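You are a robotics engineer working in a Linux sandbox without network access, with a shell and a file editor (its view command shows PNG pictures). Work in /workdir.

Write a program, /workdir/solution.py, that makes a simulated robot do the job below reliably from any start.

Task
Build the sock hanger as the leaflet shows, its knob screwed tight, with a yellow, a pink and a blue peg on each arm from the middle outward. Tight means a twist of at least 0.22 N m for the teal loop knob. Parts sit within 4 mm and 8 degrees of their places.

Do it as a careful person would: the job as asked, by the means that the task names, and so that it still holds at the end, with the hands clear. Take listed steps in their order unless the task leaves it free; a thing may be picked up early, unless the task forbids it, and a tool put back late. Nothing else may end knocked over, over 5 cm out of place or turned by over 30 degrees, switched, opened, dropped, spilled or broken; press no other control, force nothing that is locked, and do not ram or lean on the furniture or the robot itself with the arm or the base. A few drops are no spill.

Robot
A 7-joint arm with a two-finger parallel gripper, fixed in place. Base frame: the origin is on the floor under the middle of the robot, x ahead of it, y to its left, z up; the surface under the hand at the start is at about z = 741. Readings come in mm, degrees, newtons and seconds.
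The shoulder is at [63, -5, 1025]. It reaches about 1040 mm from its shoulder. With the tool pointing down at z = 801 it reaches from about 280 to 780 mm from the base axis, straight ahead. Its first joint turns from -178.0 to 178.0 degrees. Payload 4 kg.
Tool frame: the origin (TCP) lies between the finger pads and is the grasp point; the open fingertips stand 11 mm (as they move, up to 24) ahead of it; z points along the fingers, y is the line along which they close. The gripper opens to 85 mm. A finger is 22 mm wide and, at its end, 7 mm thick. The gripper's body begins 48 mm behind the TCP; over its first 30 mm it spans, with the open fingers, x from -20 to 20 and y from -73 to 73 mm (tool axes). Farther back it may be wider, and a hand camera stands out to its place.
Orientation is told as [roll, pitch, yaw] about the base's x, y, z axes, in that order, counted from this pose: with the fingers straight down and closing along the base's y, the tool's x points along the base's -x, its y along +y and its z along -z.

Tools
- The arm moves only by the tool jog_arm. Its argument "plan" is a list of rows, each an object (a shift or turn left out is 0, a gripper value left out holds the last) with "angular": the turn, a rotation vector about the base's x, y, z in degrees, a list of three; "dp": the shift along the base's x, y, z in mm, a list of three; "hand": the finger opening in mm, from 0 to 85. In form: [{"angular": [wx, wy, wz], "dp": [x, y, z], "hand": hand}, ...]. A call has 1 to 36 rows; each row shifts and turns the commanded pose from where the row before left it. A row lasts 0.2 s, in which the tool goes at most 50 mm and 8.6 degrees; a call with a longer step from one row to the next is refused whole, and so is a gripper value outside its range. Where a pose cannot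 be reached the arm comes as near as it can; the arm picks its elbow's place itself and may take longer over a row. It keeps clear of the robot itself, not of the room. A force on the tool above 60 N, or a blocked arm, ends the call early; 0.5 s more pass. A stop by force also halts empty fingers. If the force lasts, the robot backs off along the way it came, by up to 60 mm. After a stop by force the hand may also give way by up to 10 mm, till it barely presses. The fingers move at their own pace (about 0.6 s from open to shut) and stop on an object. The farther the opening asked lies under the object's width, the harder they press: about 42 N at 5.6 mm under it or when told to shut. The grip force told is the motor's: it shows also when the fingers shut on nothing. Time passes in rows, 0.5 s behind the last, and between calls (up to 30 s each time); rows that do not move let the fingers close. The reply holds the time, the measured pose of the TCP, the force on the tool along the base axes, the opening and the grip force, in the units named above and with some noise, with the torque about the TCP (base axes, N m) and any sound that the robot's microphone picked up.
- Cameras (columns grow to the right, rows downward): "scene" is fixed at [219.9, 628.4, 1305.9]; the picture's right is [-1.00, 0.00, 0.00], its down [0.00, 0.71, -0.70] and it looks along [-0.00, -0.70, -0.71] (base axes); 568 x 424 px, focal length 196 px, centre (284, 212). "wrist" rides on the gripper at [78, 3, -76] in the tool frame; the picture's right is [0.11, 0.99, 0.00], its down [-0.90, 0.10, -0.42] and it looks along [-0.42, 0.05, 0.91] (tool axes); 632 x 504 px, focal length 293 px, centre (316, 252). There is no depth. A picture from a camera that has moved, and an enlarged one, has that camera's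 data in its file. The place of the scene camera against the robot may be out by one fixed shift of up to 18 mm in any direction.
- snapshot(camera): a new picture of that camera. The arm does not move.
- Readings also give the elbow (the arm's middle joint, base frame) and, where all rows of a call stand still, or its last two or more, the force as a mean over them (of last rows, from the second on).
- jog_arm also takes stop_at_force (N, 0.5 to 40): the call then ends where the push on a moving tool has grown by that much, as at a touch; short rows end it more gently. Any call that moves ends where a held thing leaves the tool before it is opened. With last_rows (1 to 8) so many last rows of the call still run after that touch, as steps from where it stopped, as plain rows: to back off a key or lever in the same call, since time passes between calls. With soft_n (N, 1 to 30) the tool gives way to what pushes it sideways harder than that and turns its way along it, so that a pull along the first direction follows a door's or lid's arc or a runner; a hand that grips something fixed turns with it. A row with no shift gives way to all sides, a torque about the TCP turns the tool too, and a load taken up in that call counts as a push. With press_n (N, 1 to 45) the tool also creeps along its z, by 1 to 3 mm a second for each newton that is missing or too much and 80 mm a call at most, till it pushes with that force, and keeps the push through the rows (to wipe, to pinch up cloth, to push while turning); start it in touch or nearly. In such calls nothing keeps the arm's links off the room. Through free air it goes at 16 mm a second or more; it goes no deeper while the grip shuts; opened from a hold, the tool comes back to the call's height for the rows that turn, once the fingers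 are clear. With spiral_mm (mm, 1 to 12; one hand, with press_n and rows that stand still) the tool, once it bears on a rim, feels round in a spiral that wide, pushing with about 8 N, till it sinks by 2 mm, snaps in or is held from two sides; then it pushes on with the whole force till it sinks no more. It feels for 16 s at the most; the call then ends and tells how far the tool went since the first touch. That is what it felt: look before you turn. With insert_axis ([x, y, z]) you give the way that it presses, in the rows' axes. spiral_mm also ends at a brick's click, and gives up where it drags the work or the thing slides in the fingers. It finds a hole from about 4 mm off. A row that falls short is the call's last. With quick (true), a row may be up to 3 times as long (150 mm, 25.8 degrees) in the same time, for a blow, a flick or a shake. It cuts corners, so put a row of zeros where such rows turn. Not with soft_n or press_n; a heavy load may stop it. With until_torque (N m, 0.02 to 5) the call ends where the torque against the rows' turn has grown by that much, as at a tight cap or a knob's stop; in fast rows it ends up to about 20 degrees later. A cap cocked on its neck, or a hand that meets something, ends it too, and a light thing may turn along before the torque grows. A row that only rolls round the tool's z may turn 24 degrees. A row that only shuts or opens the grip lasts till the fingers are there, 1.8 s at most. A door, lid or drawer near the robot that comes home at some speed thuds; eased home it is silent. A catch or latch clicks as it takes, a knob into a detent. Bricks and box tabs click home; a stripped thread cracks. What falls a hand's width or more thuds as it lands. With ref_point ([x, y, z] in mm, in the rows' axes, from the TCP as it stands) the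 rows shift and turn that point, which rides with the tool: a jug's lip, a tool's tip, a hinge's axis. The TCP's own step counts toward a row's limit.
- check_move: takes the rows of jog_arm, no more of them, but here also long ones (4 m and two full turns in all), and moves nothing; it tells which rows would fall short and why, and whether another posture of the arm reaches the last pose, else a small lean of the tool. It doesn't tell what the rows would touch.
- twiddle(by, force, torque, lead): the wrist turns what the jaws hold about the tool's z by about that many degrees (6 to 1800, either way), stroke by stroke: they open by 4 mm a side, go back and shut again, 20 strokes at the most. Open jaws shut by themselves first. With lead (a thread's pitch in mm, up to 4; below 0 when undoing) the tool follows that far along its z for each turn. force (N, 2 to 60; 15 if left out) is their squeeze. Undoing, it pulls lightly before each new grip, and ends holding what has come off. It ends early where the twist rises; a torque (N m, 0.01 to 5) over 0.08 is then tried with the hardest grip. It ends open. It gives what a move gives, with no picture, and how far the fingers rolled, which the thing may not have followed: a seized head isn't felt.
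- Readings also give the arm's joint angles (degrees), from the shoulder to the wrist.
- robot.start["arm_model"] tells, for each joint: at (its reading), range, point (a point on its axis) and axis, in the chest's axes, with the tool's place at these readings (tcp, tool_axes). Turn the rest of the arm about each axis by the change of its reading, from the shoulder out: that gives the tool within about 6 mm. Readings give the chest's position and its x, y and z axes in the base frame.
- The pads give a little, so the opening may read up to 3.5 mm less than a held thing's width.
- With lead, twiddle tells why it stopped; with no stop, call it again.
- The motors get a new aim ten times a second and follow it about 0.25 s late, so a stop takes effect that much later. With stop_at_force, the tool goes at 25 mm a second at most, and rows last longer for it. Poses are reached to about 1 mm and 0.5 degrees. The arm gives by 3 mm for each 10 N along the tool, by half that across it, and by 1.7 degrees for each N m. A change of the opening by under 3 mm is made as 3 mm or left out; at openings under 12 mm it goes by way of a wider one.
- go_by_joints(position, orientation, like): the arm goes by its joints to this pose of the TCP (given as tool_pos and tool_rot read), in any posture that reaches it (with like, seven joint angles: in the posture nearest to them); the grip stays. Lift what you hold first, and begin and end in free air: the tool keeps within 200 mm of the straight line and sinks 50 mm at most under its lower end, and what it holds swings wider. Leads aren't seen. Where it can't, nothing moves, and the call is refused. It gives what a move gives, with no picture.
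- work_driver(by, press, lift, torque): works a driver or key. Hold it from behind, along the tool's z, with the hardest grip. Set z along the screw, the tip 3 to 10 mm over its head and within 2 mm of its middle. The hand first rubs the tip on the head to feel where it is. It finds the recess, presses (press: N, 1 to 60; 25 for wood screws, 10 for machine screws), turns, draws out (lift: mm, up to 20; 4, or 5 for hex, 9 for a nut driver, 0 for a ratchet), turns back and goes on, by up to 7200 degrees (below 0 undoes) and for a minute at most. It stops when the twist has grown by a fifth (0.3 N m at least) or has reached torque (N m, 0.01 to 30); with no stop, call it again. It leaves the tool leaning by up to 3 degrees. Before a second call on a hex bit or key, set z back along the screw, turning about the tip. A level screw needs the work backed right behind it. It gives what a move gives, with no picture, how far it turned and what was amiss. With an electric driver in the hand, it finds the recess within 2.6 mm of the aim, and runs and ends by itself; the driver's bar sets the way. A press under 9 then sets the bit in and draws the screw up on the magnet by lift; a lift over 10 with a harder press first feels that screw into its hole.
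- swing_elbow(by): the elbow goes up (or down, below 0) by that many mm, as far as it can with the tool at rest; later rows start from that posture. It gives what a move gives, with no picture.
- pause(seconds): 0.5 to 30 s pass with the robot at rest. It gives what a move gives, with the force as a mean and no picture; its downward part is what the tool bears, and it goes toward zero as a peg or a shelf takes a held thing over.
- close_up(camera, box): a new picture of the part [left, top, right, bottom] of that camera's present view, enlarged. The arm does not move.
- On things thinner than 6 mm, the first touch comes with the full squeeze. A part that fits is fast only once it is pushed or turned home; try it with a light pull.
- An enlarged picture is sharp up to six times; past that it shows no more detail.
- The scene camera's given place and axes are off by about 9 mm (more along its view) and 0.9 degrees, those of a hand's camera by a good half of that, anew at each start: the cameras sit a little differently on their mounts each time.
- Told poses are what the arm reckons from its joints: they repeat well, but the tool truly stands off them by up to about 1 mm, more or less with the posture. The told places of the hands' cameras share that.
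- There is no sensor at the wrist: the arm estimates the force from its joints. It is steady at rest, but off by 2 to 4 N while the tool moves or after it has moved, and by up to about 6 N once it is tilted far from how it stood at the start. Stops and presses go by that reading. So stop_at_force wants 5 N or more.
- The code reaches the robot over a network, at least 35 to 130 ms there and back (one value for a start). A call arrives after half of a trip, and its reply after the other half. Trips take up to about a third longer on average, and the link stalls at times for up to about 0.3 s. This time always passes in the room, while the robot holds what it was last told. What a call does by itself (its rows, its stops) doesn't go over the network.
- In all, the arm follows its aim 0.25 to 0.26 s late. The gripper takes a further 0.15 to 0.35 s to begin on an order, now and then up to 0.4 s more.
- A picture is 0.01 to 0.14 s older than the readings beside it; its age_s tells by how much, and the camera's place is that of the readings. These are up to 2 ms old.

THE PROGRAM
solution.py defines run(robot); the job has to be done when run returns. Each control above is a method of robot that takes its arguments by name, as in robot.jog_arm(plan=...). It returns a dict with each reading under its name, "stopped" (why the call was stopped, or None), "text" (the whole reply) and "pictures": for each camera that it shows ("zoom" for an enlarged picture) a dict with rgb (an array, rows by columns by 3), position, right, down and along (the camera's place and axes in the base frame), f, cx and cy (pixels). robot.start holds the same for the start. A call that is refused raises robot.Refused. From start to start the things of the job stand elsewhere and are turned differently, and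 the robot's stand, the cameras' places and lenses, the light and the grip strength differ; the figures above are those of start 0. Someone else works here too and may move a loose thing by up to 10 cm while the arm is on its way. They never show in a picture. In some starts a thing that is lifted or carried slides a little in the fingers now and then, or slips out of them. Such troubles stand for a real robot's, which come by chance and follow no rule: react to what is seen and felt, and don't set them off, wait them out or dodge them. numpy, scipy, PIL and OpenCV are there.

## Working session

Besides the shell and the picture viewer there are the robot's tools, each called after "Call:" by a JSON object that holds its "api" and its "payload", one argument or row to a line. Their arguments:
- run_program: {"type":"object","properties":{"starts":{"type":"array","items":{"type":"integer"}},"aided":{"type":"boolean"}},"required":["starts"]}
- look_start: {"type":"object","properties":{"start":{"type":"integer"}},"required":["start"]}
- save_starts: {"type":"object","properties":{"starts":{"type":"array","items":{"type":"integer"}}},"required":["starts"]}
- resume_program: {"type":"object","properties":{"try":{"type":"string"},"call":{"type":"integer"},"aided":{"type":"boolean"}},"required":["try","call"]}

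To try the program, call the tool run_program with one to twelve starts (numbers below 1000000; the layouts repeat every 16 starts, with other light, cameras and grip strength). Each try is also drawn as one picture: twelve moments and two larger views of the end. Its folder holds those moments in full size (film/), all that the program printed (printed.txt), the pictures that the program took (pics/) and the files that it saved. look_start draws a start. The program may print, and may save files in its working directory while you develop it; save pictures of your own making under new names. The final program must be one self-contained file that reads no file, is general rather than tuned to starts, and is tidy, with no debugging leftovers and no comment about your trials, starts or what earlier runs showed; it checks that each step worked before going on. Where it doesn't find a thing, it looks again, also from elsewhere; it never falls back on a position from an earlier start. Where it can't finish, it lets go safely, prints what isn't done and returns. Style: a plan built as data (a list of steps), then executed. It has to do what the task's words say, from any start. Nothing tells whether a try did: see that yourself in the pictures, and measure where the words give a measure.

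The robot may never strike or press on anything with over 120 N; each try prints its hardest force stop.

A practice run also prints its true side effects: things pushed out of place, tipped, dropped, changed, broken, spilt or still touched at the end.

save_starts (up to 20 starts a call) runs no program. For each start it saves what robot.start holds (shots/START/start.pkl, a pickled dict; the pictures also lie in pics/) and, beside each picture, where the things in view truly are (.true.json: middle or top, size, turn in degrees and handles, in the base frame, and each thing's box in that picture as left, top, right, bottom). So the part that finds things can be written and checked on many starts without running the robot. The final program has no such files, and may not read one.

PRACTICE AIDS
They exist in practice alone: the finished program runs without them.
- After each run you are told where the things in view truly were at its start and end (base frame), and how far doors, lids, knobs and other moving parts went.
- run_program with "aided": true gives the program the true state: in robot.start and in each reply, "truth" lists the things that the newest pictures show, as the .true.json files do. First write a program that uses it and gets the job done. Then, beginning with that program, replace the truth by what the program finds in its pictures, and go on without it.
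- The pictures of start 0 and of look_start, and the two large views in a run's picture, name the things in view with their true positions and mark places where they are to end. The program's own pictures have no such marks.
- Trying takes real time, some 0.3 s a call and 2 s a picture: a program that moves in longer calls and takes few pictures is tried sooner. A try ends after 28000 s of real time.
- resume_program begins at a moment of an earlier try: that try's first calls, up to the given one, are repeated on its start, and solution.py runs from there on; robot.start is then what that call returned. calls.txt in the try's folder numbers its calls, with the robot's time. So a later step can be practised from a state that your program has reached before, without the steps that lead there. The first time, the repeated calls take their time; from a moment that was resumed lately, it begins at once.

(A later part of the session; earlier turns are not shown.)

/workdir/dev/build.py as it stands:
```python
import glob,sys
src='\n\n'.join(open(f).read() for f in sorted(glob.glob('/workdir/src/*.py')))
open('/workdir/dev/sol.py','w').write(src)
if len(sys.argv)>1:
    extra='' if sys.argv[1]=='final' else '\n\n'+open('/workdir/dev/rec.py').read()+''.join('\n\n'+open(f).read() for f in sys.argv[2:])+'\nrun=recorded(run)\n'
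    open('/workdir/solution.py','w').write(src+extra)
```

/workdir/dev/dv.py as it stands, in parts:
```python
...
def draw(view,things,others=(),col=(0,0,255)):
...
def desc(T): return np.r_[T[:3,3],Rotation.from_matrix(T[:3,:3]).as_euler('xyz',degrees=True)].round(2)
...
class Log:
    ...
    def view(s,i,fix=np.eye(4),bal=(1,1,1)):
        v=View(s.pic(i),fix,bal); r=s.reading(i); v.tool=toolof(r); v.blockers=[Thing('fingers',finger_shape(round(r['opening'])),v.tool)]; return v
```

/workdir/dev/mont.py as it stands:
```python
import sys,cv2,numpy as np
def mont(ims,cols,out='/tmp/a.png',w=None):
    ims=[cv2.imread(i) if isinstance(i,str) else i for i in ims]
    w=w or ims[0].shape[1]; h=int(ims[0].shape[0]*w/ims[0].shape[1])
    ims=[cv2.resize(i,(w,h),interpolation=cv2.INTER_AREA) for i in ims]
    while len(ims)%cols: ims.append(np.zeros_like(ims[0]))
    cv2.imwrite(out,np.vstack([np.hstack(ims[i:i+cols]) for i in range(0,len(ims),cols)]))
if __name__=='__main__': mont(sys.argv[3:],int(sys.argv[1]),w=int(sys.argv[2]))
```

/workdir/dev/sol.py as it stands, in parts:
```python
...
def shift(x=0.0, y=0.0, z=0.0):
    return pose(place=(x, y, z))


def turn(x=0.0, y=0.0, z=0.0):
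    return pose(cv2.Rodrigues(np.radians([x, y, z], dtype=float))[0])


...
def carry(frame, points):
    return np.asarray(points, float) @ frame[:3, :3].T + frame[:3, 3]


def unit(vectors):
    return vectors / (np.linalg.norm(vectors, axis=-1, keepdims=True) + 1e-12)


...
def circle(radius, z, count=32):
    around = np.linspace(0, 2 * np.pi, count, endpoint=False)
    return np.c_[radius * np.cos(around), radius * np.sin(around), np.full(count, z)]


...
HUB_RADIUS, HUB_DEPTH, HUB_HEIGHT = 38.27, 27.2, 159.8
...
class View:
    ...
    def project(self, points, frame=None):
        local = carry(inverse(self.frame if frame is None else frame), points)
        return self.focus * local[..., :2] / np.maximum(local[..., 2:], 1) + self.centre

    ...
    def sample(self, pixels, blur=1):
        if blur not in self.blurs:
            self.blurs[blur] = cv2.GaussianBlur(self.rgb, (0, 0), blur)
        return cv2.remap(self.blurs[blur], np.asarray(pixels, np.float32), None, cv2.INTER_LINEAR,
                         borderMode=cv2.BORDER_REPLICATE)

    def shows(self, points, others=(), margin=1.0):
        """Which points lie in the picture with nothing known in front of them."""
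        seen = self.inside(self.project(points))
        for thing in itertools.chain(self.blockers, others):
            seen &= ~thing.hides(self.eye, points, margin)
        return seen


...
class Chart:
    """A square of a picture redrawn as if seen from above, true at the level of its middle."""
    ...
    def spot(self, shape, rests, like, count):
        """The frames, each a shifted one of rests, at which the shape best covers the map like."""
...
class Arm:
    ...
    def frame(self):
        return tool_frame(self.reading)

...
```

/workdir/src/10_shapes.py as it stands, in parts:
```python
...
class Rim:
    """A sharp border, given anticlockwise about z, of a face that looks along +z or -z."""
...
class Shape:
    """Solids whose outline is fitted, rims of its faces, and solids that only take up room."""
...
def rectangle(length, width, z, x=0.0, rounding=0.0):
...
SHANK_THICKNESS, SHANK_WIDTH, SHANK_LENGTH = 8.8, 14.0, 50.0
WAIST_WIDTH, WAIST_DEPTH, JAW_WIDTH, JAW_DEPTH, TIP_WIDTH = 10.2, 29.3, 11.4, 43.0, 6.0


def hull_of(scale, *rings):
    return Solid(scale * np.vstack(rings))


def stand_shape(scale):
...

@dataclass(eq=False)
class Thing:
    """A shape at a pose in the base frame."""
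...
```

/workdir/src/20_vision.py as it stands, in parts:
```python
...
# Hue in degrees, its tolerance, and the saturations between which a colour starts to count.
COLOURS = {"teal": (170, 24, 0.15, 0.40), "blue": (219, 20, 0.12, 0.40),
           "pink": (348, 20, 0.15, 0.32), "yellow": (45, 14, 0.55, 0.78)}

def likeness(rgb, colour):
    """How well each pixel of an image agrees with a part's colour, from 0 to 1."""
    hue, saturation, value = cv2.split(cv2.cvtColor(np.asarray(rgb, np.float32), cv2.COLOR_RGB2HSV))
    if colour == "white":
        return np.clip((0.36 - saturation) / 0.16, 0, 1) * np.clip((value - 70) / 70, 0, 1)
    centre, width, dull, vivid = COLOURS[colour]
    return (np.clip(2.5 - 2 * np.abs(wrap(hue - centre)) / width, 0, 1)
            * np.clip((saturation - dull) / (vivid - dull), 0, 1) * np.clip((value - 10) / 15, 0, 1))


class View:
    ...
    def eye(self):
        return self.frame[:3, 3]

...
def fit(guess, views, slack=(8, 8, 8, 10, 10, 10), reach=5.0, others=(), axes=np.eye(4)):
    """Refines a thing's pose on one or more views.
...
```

View /tmp/a.png

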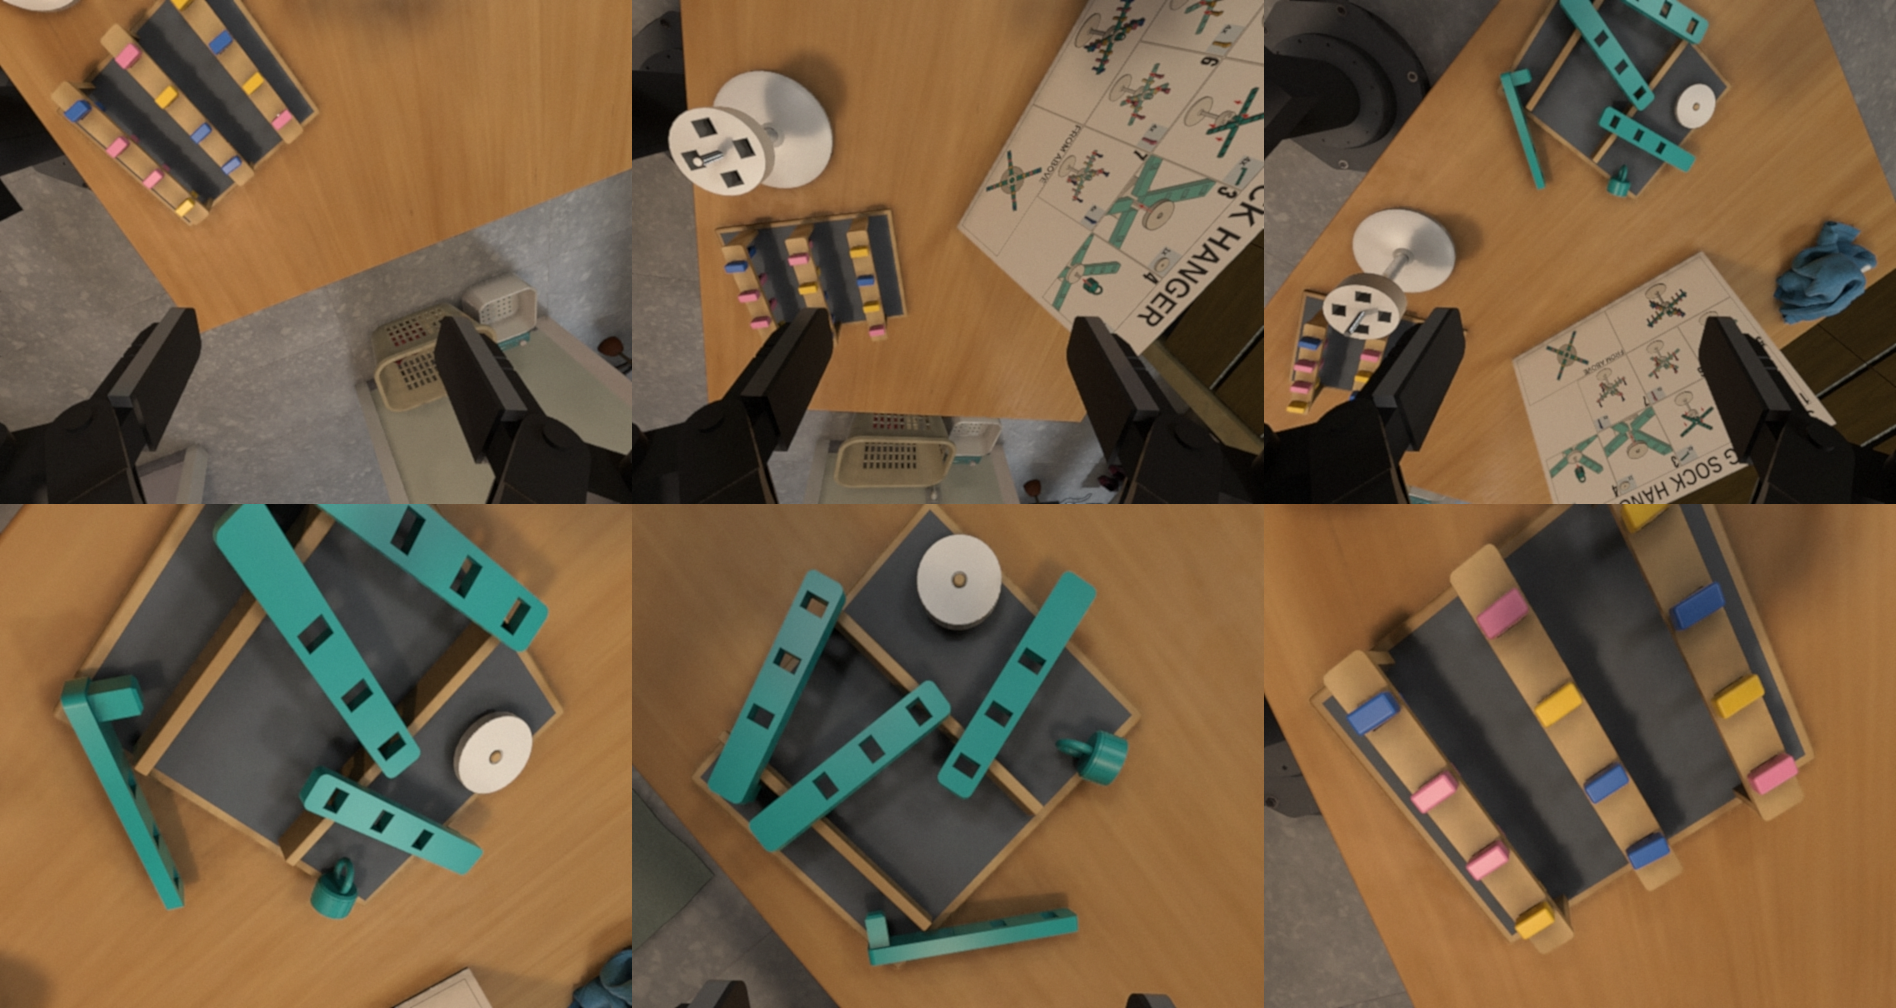

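View /tmp/b.png

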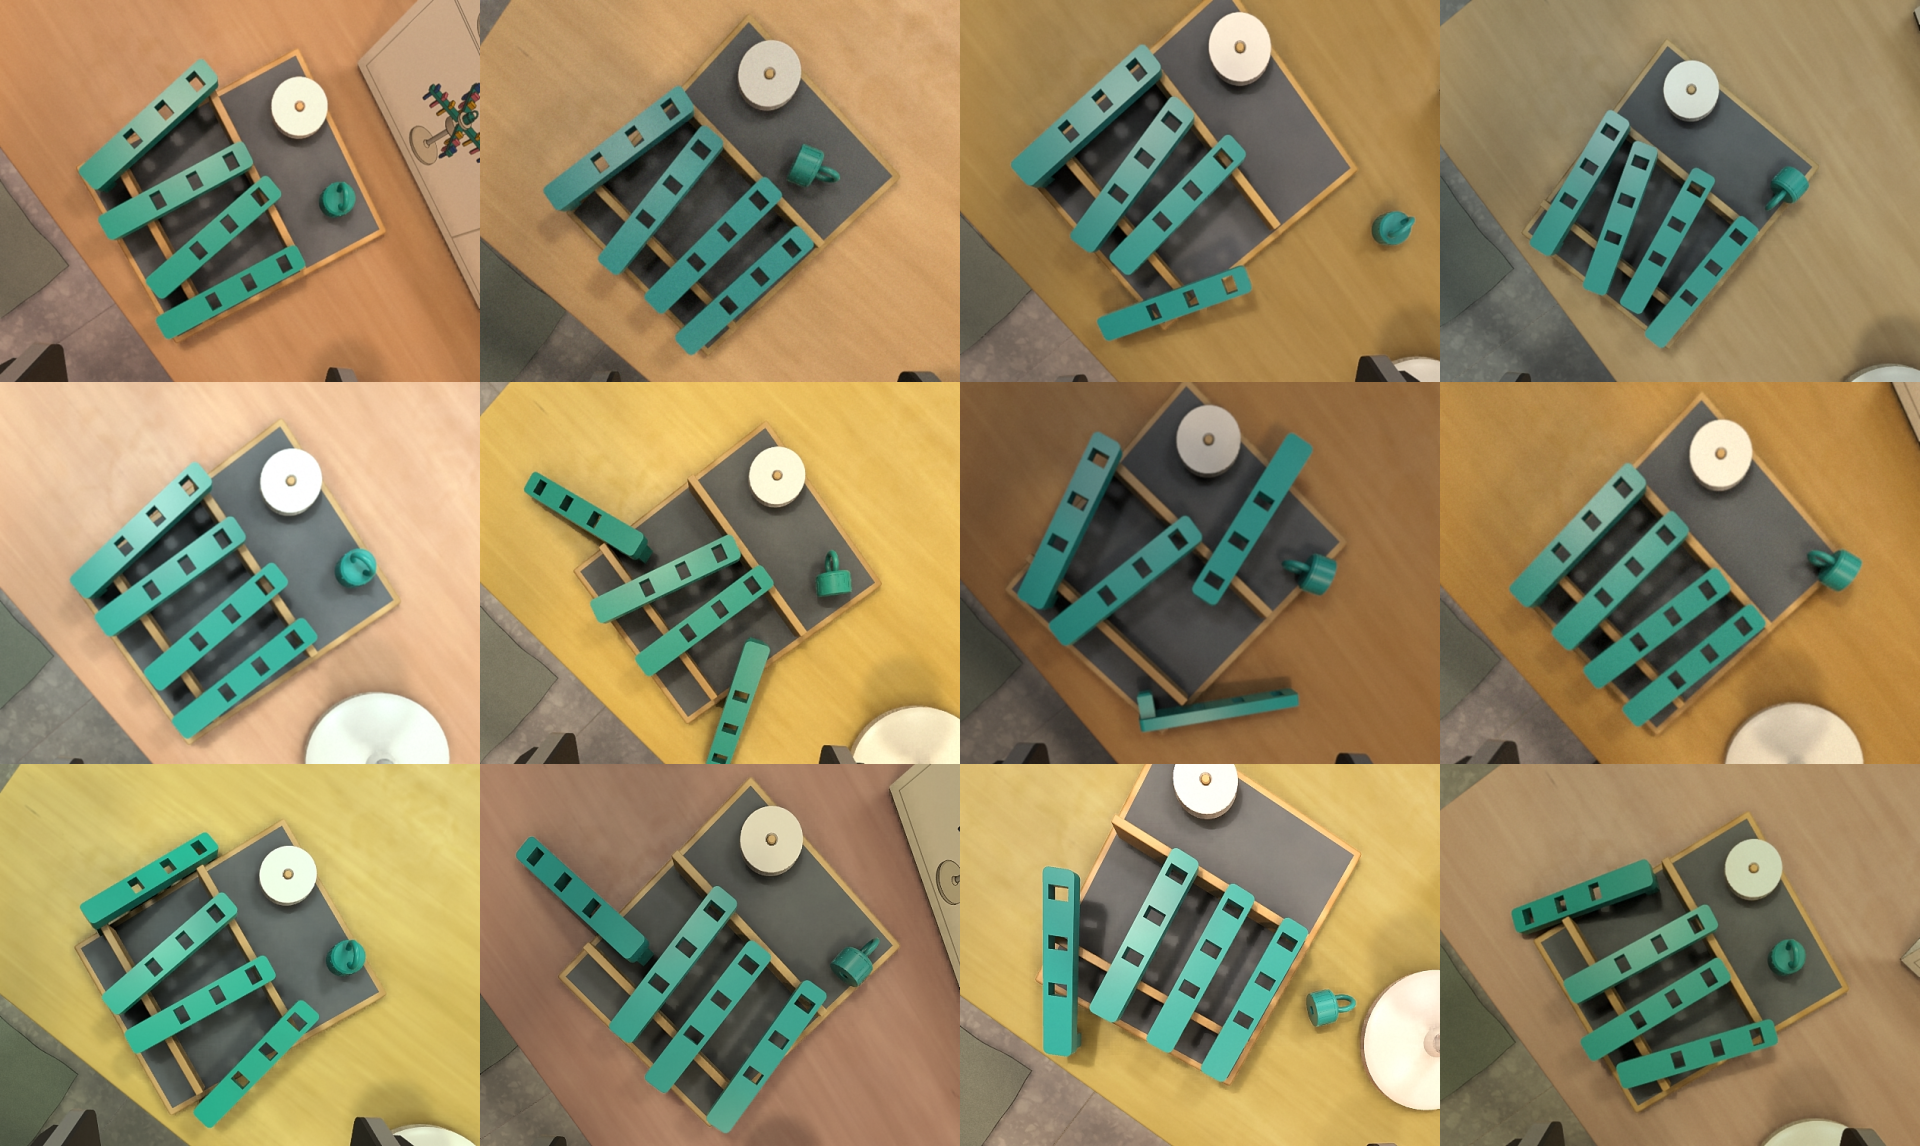

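```bash
cd /workdir && cat > dev/t4.py <<'E'
from dv import *
cal=pickle.load(open('dev/cal.pkl','rb'))
d='runs/008_start6'; L=Log(d); fix,hub,scale=cal[d]; table=hub[2,3]-HUB_HEIGHT*scale; print(scale,table)
def ortho(v,F,half=150,g=.5):
    t=np.arange(-half,half,g); P=carry(F,scale*np.stack(np.broadcast_arrays(t[None],-t[:,None],0.),-1))
    im=np.clip(v.sample(v.project(P),.5)[:,:,::-1]*1.4,0,255).astype(np.uint8).copy()
    for k in range(-half,half,10):
        u=int((k+half)/g)
        for j in range(-half,half,10): cv2.circle(im,(u,int((j+half)/g)),2 if k%50==0 and j%50==0 else 0,(0,0,255),-1)
    return im
T=L.L[0][2]['truth']
R=shift((394+581)/2-10,(-75-93)/2+21.5,table)@turn(z=25)
ims=[ortho(L.view(L.pics[14],fix),R@shift(z=10)),ortho(L.view(L.pics[14],fix),R@shift(z=67)),ortho(L.view(L.pics[13],fix),R@shift(z=10))]
Y=shift(400,530,table)@turn(z=10)
ims+=[ortho(L.view(L.pics[6],fix),Y@shift(z=10)),ortho(L.view(L.pics[6],fix),Y@shift(z=36)),ortho(L.view(L.pics[5],fix),Y@shift(z=10))]
mont(ims,3)
E
python3 dev/t4.py
```

```text
0.9906512498075623 729.3115418888067
```

View /tmp/a.png

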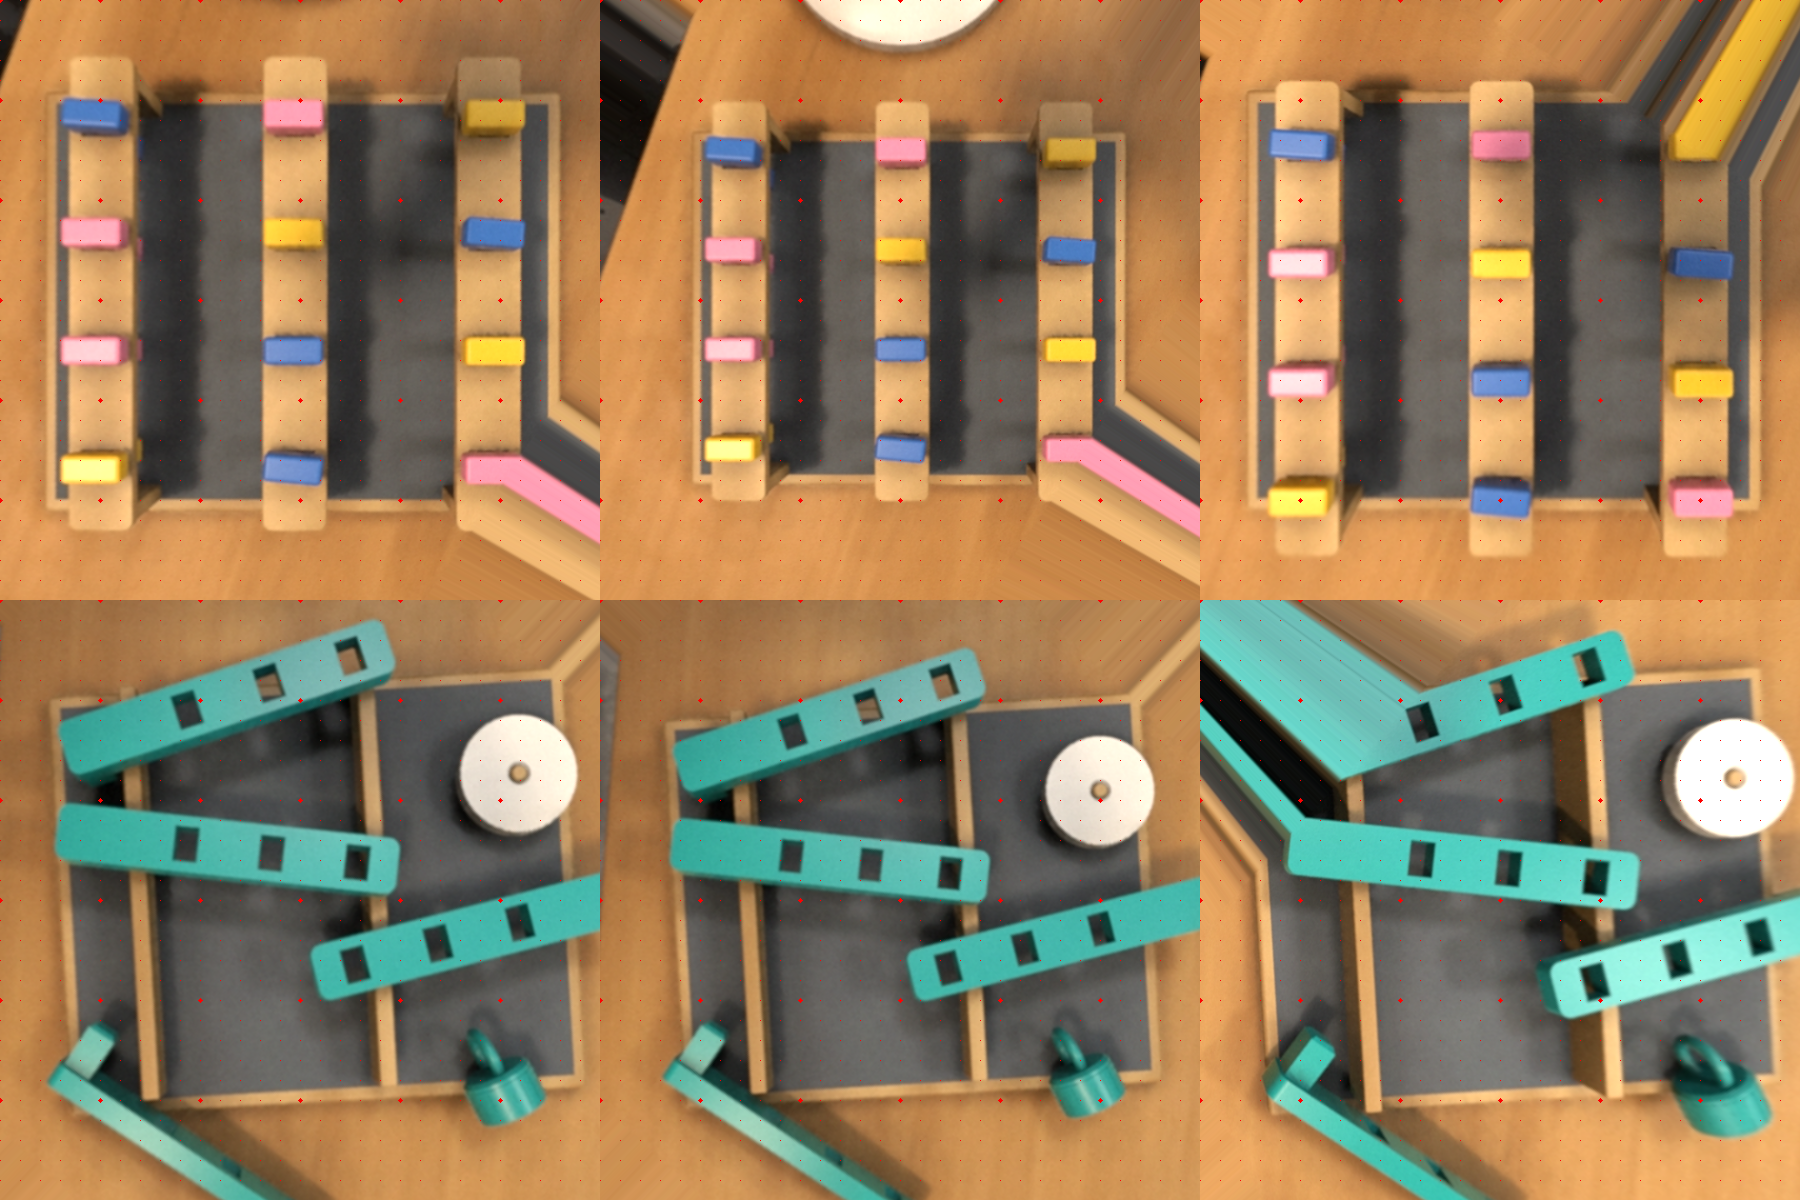

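```bash
cd /workdir && python3 - <<'E'
import re
s=open('src/10_shapes.py').read()
s=s.replace('''WAIST_WIDTH, WAIST_DEPTH, JAW_WIDTH, JAW_DEPTH, TIP_WIDTH = 10.2, 29.3, 11.4, 43.0, 6.0
''','''WAIST_WIDTH, WAIST_DEPTH, JAW_WIDTH, JAW_DEPTH, TIP_WIDTH = 10.2, 29.3, 11.4, 43.0, 6.0
MAT_LENGTH, MAT_WIDTH, MAT_BORDER, MAT_HEIGHT = 246.0, 198.0, 4.0, 10.0
WALL_NEAR, WALL_FAR, WALL_WIDTH, WALL_HEIGHT = -86.0, 22.5, 8.0, 26.3
RAIL_PITCH, RAIL_WIDTH, RAIL_HEIGHT, PEG_PITCH = 82.0, 26.0, 57.0, 48.5
''')
s=s.replace('''@dataclass(eq=False)
class Thing:''','''def mat_shape(scale, bars, width, height):
    """A dark mat on its board, with wooden bars across it."""
    def block(length, breadth, x, low, high):
        return hull_of(scale, rectangle(length, breadth, low, x), rectangle(length, breadth, high, x))

    return Shape("dark", [block(MAT_LENGTH, MAT_WIDTH, 0, -0.1, 0)],
                 [Rim(scale * rectangle(width, MAT_WIDTH, height, x)) for x in bars],
                 [block(width - 0.4, MAT_WIDTH - 0.4, x, 0, height - 0.2) for x in bars]
                 + [block(MAT_LENGTH + 2 * MAT_BORDER, MAT_WIDTH + 2 * MAT_BORDER, 0, -MAT_HEIGHT, -0.3)])


def tray_shape(scale):
    return mat_shape(scale, (WALL_NEAR, WALL_FAR), WALL_WIDTH, WALL_HEIGHT)


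def rack_shape(scale):
    return mat_shape(scale, (-RAIL_PITCH, 0, RAIL_PITCH), RAIL_WIDTH, RAIL_HEIGHT)


@dataclass(eq=False)
class Thing:''')
open('src/10_shapes.py','w').write(s)
s=open('src/20_vision.py').read()
s=s.replace('''COLOURS = {"teal": (170, 24, 0.15, 0.40), "blue": (219, 20, 0.12, 0.40),
           "pink": (348, 20, 0.15, 0.32), "yellow": (45, 14, 0.55, 0.78)}''','''COLOURS = {"teal": (176, 24, 0.14, 0.32), "blue": (224, 20, 0.12, 0.30),
           "pink": (339, 22, 0.12, 0.28), "yellow": (46, 14, 0.50, 0.70)}''')
s=s.replace('''    centre, width, dull, vivid''','''    if colour == "dark":
        return np.clip((32 - saturation * (value + 40)) / 12, 0, 1) * np.clip((170 - value) / 40, 0, 1)
    centre, width, dull, vivid''')
open('src/20_vision.py','w').write(s)
E
cat >> dev/dv.py <<'E'
def surveys():
    cal=pickle.load(open('/workdir/dev/cal.pkl','rb'))
    for d,(fix,hub,scale) in cal.items():
        L=Log(d); vs=[L.view(i,fix) for i in L.pics[7:13]]
        w=np.median(np.vstack([v.sample(v.project(carry(hub,circle(35,0)))[None])[0] for v in vs]),0); bal=w.mean()/w
        L.V=[L.view(i,fix,bal) for i in L.pics[:15]]; L.hub=hub; L.scale=scale; L.table=hub[2,3]-HUB_HEIGHT*scale; L.T=L.L[0][2]['truth']; L.n=int(d.split('start')[1]); L.white=w
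        yield L
E
cat > dev/t5.py <<'E'
from dv import *
import time
ims=[];out={}; cases={'tray':[],'rack':[]}
for L in surveys():
    stand=Thing('stand',stand_shape(L.scale),L.hub); z=L.table+10; out[L.n]={}
    for kind,mk,close in (('tray',tray_shape,L.V[5:7]),('rack',rack_shape,L.V[13:15])):
        sh=mk(L.scale); t0=time.time(); c=[]
        for v in L.V[1:4]:
            ch=Chart(v,[*v.eye[:2],z],420,4,[stand])
            for s,F in ch.spot(sh,[shift(z=z)@turn(z=a) for a in range(0,360,4)],likeness(ch.rgb,'dark'),2): c.append((s,fit(Thing(kind,sh,F),[v],(8,8,1,.2,.2,4),6,[stand])))
        c.sort(key=lambda a:-a[0]-a[1].quality)
        t=fit(c[0][1],close,(8,8,2,.2,.2,4),5,[stand]); out[L.n][kind]=t.frame
        print(L.n,kind,[(round(float(s),2),round(float(t.quality),2),t.frame[:2,3].round().tolist()) for s,t in c[:4]],desc(t.frame)-[0,0,L.table,0,0,0],round(t.quality,2),round(time.time()-t0,1))
        ims.append(draw(close[1],[t]))
mont(ims,6,w=320); pickle.dump(out,open('dev/fixt.pkl','wb'))
E
python3 dev/t5.py
```

```text
0 tray [(0.56, 0.39, [500.0, -95.0]), (0.44, 0.37, [486.0, -90.0]), (0.42, 0.28, [557.0, 482.0]), (0.42, 0.24, [456.0, -82.0])] [499.69 -95.35  10.53  -0.02  -0.01 163.12] 0.0 0.8
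0 rack [(0.59, 0.55, [493.0, -93.0]), (0.48, 0.58, [492.0, -92.0]), (0.32, 0.27, [420.0, -69.0]), (0.43, 0.13, [563.0, -115.0])] [492.44 -93.63  10.63  -0.11   0.1  163.1 ] 0.58 0.9
1 tray [(0.42, 0.62, [250.0, -76.0]), (0.55, 0.38, [575.0, -169.0]), (0.39, 0.43, [578.0, 484.0]), (0.37, 0.44, [284.0, 110.0])] [ 249.73  -75.71   10.17   -0.01   -0.   -179.92] 0.0 0.8
1 rack [(0.57, 0.59, [584.0, -171.0]), (0.29, 0.65, [248.0, -76.0]), (0.35, 0.49, [501.0, -154.0]), (0.37, 0.25, [600.0, 454.0])] [ 583.94 -171.03   11.32   -0.09    0.09  168.8 ] 0.56 0.8
2 tray [(0.5, 0.39, [530.0, -49.0]), (0.43, 0.38, [599.0, 637.0]), (0.43, 0.37, [522.0, -50.0]), (0.43, 0.22, [486.0, -52.0])] [ 529.69  -49.33   10.17    0.      0.02 -177.16] 0.0 0.8
2 rack [(0.58, 0.77, [522.0, -49.0]), (0.58, 0.76, [521.0, -50.0]), (0.36, 0.51, [601.0, -46.0]), (0.36, 0.4, [602.0, -45.0])] [521.06 -49.67  10.03   0.03  -0.02   2.76] 0.6 0.8
3 tray [(0.56, 0.48, [513.0, -63.0]), (0.4, 0.61, [248.0, 102.0]), (0.57, 0.4, [526.0, -67.0]), (0.41, 0.41, [265.0, 126.0])] [513.   -63.27  10.02   0.03  -0.03 -12.51] 0.0 0.8
3 rack [(0.61, 0.73, [518.0, -65.0]), (0.59, 0.58, [519.0, -65.0]), (0.27, 0.63, [248.0, 89.0]), (0.28, 0.38, [279.0, 123.0])] [517.94 -65.14  10.05  -0.06   0.11 167.57] 0.62 0.9
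4 tray [(0.45, 0.47, [867.0, -384.0]), (0.45, 0.47, [867.0, -384.0]), (0.56, 0.33, [615.0, -15.0]), (0.36, 0.33, [628.0, 558.0])] [ 866.7  -383.59    9.91    0.03   -0.02  179.56] 0.0 0.8
4 rack [(0.45, 0.8, [615.0, -16.0]), (0.33, 0.48, [868.0, -384.0]), (0.51, 0.13, [628.0, -16.0]), (0.41, 0.15, [547.0, -7.0])] [615.18 -15.25  10.63  -0.01   0.1  173.64] 0.51 0.9
5 tray [(0.4, 0.49, [289.0, 179.0]), (0.49, 0.39, [585.0, -113.0]), (0.47, 0.41, [575.0, 506.0]), (0.4, 0.34, [315.0, 153.0])] [288.77 178.55  10.1    0.    -0.01 -87.64] 0.0 0.8
5 rack [(0.61, 0.76, [595.0, -114.0]), (0.34, 0.49, [514.0, -106.0]), (0.45, 0.36, [597.0, -98.0]), (0.45, 0.23, [602.0, -104.0])] [ 594.83 -113.85   10.33   -0.      0.13  174.58] 0.6 0.9
6 tray [(0.51, 0.47, [479.0, -62.0]), (0.46, 0.52, [408.0, 537.0]), (0.55, 0.39, [484.0, -60.0]), (0.44, 0.26, [454.0, 548.0])] [ 479.26  -62.11    9.9    -0.05   -0.03 -155.01] 0.0 0.8
6 rack [(0.55, 0.58, [478.0, -62.0]), (0.47, 0.24, [469.0, -67.0]), (0.45, 0.23, [543.0, -32.0]), (0.4, 0.22, [544.0, -32.0])] [478.63 -62.09  10.    -0.08  -0.34  24.94] 0.52 0.9
7 tray [(0.48, 0.36, [509.0, -62.0]), (0.55, 0.23, [509.0, -62.0]), (0.48, 0.24, [471.0, -67.0]), (0.41, 0.3, [459.0, 467.0])] [ 509.04  -61.78    9.33   -0.04    0.   -172.57] 0.0 0.8
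7 rack [(0.56, 0.72, [510.0, -62.0]), (0.57, 0.61, [509.0, -62.0]), (0.39, 0.4, [591.0, -50.0]), (0.26, 0.41, [227.0, 119.0])] [509.03 -61.66  10.38   0.07  -0.02   7.47] 0.57 0.9
9 tray [(0.46, 0.52, [573.0, 490.0]), (0.58, 0.39, [637.0, -48.0]), (0.55, 0.39, [635.0, -48.0]), (0.49, 0.24, [681.0, -35.0])] [573.19 489.57   9.91  -0.     0.17 -15.91] 0.35 0.8
9 rack [(0.64, 0.65, [644.0, -46.0]), (0.59, 0.63, [644.0, -46.0]), (0.38, 0.52, [565.0, -69.0]), (0.38, 0.51, [565.0, -69.0])] [643.01 -46.15  10.49  -0.04  -0.11  16.48] 0.63 0.8
11 tray [(0.51, 0.54, [868.0, -363.0]), (0.48, 0.53, [914.0, -362.0]), (0.58, 0.36, [529.0, 15.0]), (0.38, 0.36, [571.0, 625.0])] [ 867.81 -362.6    10.01   -0.01    0.01 -179.51] 0.0 0.8
11 rack [(0.42, 0.8, [534.0, 12.0]), (0.57, 0.59, [534.0, 13.0]), (0.36, 0.63, [868.0, -363.0]), (0.28, 0.4, [270.0, 129.0])] [533.76  12.83  11.05  -0.07  -0.   161.73] 0.52 0.9
12 tray [(0.52, 0.37, [594.0, -138.0]), (0.46, 0.23, [638.0, -144.0]), (0.33, 0.29, [605.0, -135.0]), (0.33, 0.23, [606.0, -133.0])] [ 594.02 -138.26   10.74    0.02    0.02   -6.92] 0.0 0.8
12 rack [(0.57, 0.64, [602.0, -139.0]), (0.36, 0.44, [523.0, -130.0]), (0.39, 0.15, [616.0, -107.0]), (0.23, 0.17, [645.0, 452.0])] [ 602.49 -139.4    10.76   -0.03   -0.08  173.13] 0.53 0.9
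14 tray [(0.59, 0.58, [906.0, -379.0]), (0.58, 0.52, [861.0, -380.0]), (0.44, 0.4, [511.0, 621.0]), (0.44, 0.35, [530.0, 1.0])] [ 905.57 -379.3    10.14    0.      0.03 -179.16] 0.0 0.8
14 rack [(0.61, 0.78, [530.0, 1.0]), (0.53, 0.83, [530.0, 1.0]), (0.38, 0.64, [861.0, -380.0]), (0.37, 0.41, [610.0, 12.0])] [529.67   1.32  10.74   0.02   0.06   7.68] 0.56 0.8
```

View /tmp/a.png

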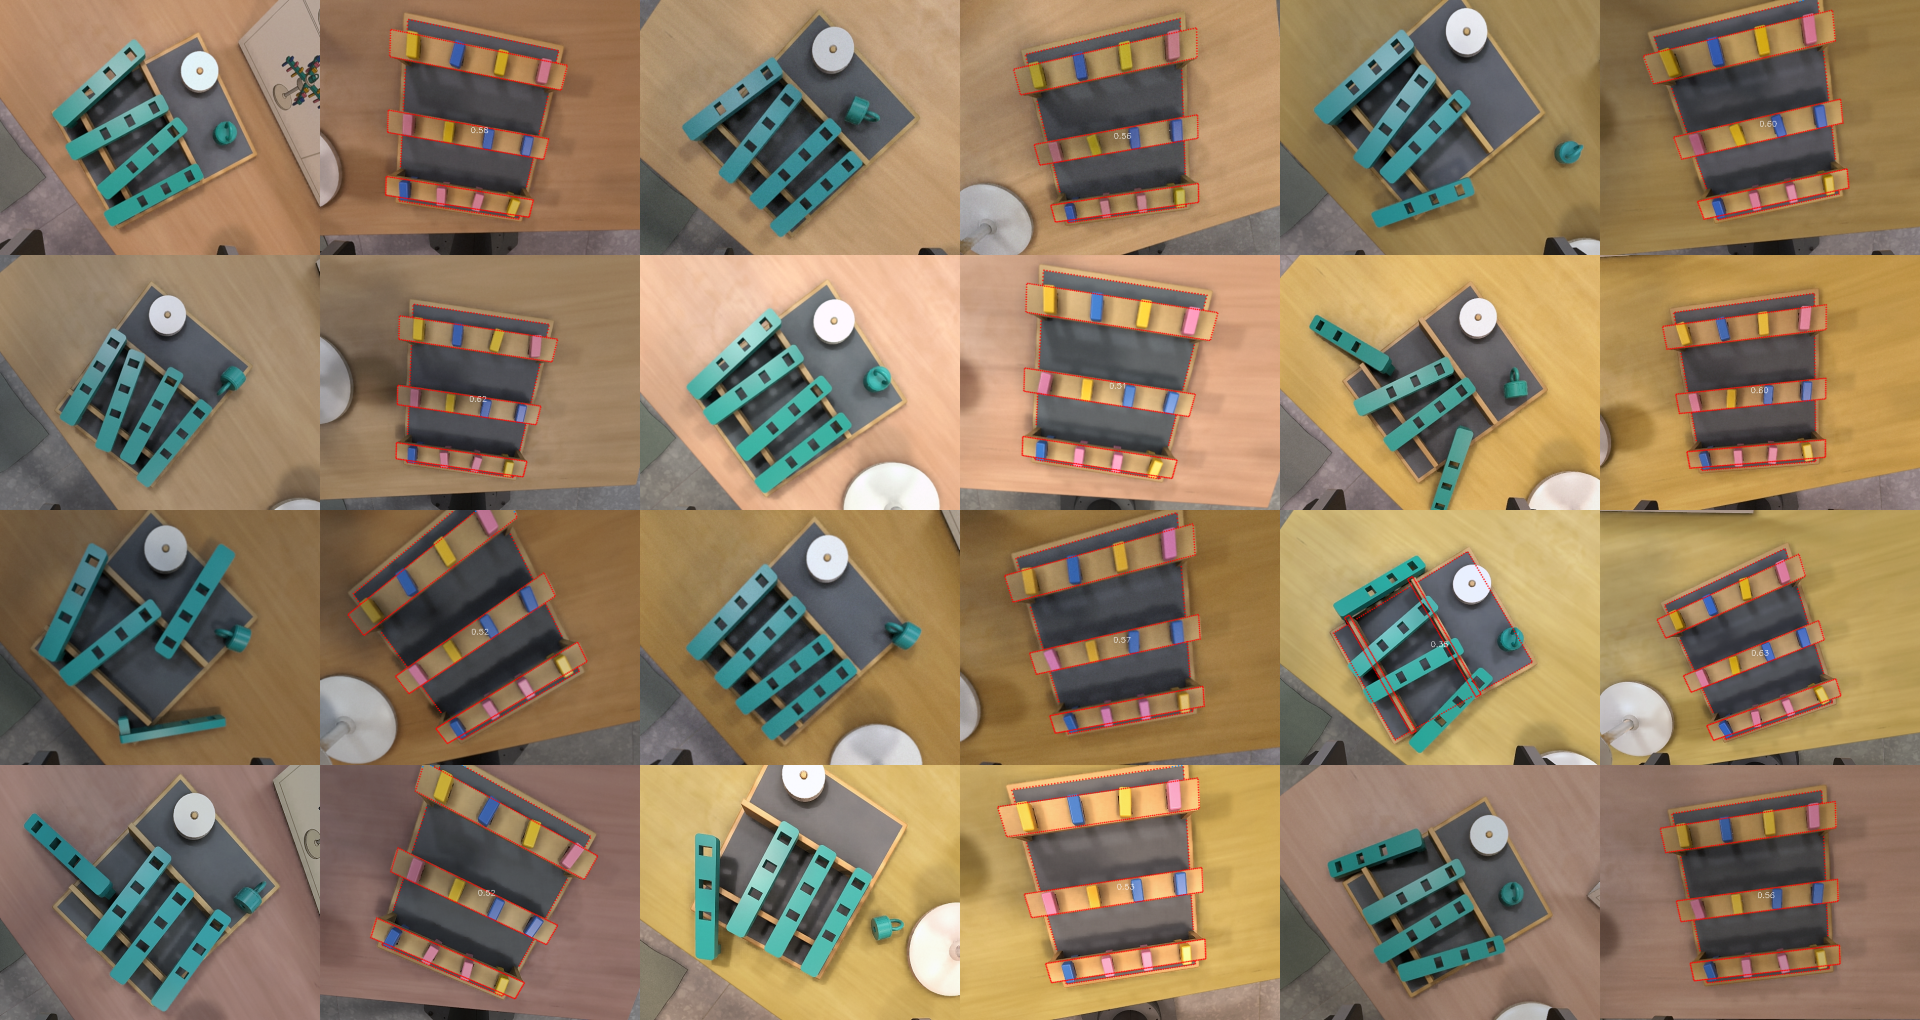

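```bash
cd /workdir && cat > dev/t6.py <<'E'
from dv import *
ims=[]
for L in surveys():
    v=L.V[2]; stand=Thing('stand',stand_shape(L.scale),L.hub)
    P=carry(L.hub,circle(100,-HUB_HEIGHT*L.scale,64)); c=np.median(np.vstack([w.sample(w.project(P[w.shows(P,[stand])])[None])[0] for w in L.V[2:4]]),0)
    rgb=cv2.GaussianBlur(v.rgb,(0,0),1)
    d=np.linalg.norm(unit(rgb)-unit(c),axis=2)
    ims+=[np.clip(v.rgb[:,:,::-1],0,255).astype(np.uint8),cv2.applyColorMap(np.uint8(np.clip(d/.12,0,1)*255),cv2.COLORMAP_JET)]
mont(ims,6,w=320)
E
python3 dev/t6.py; cat shots/0/pics/*scene*.true.json | head -c 600; grep -l -i leaflet shots/*/pics/*.json | head
```

```text
{"time_s": 0.0, "things": [{"name": "sock hanger stand", "centre": [478.0, 185.0, 838.0], "size": [144.0, 144.0, 195.0], "yaw": -121.0, "tilt": 0, "foot_top_z": [741.0, 936.0], "box": [184, 194, 232, 254]}, {"name": "teal hanger arm", "centre": [538.0, 578.0, 772.0], "size": [154.0, 25.0, 35.0], "yaw": 1.0, "tilt": 0, "foot_top_z": [755.0, 789.0], "box": [83, 370, 171, 388]}, {"name": "teal hanger arm", "centre": [517.0, 518.0, 772.0], "size": [154.0, 25.0, 35.0], "yaw": -13.0, "tilt": 0, "foot_top_z": [755.0, 789.0], "box": [117, 329, 187, 359]}, {"name": "teal hanger arm", "centre": [515.0, 
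```

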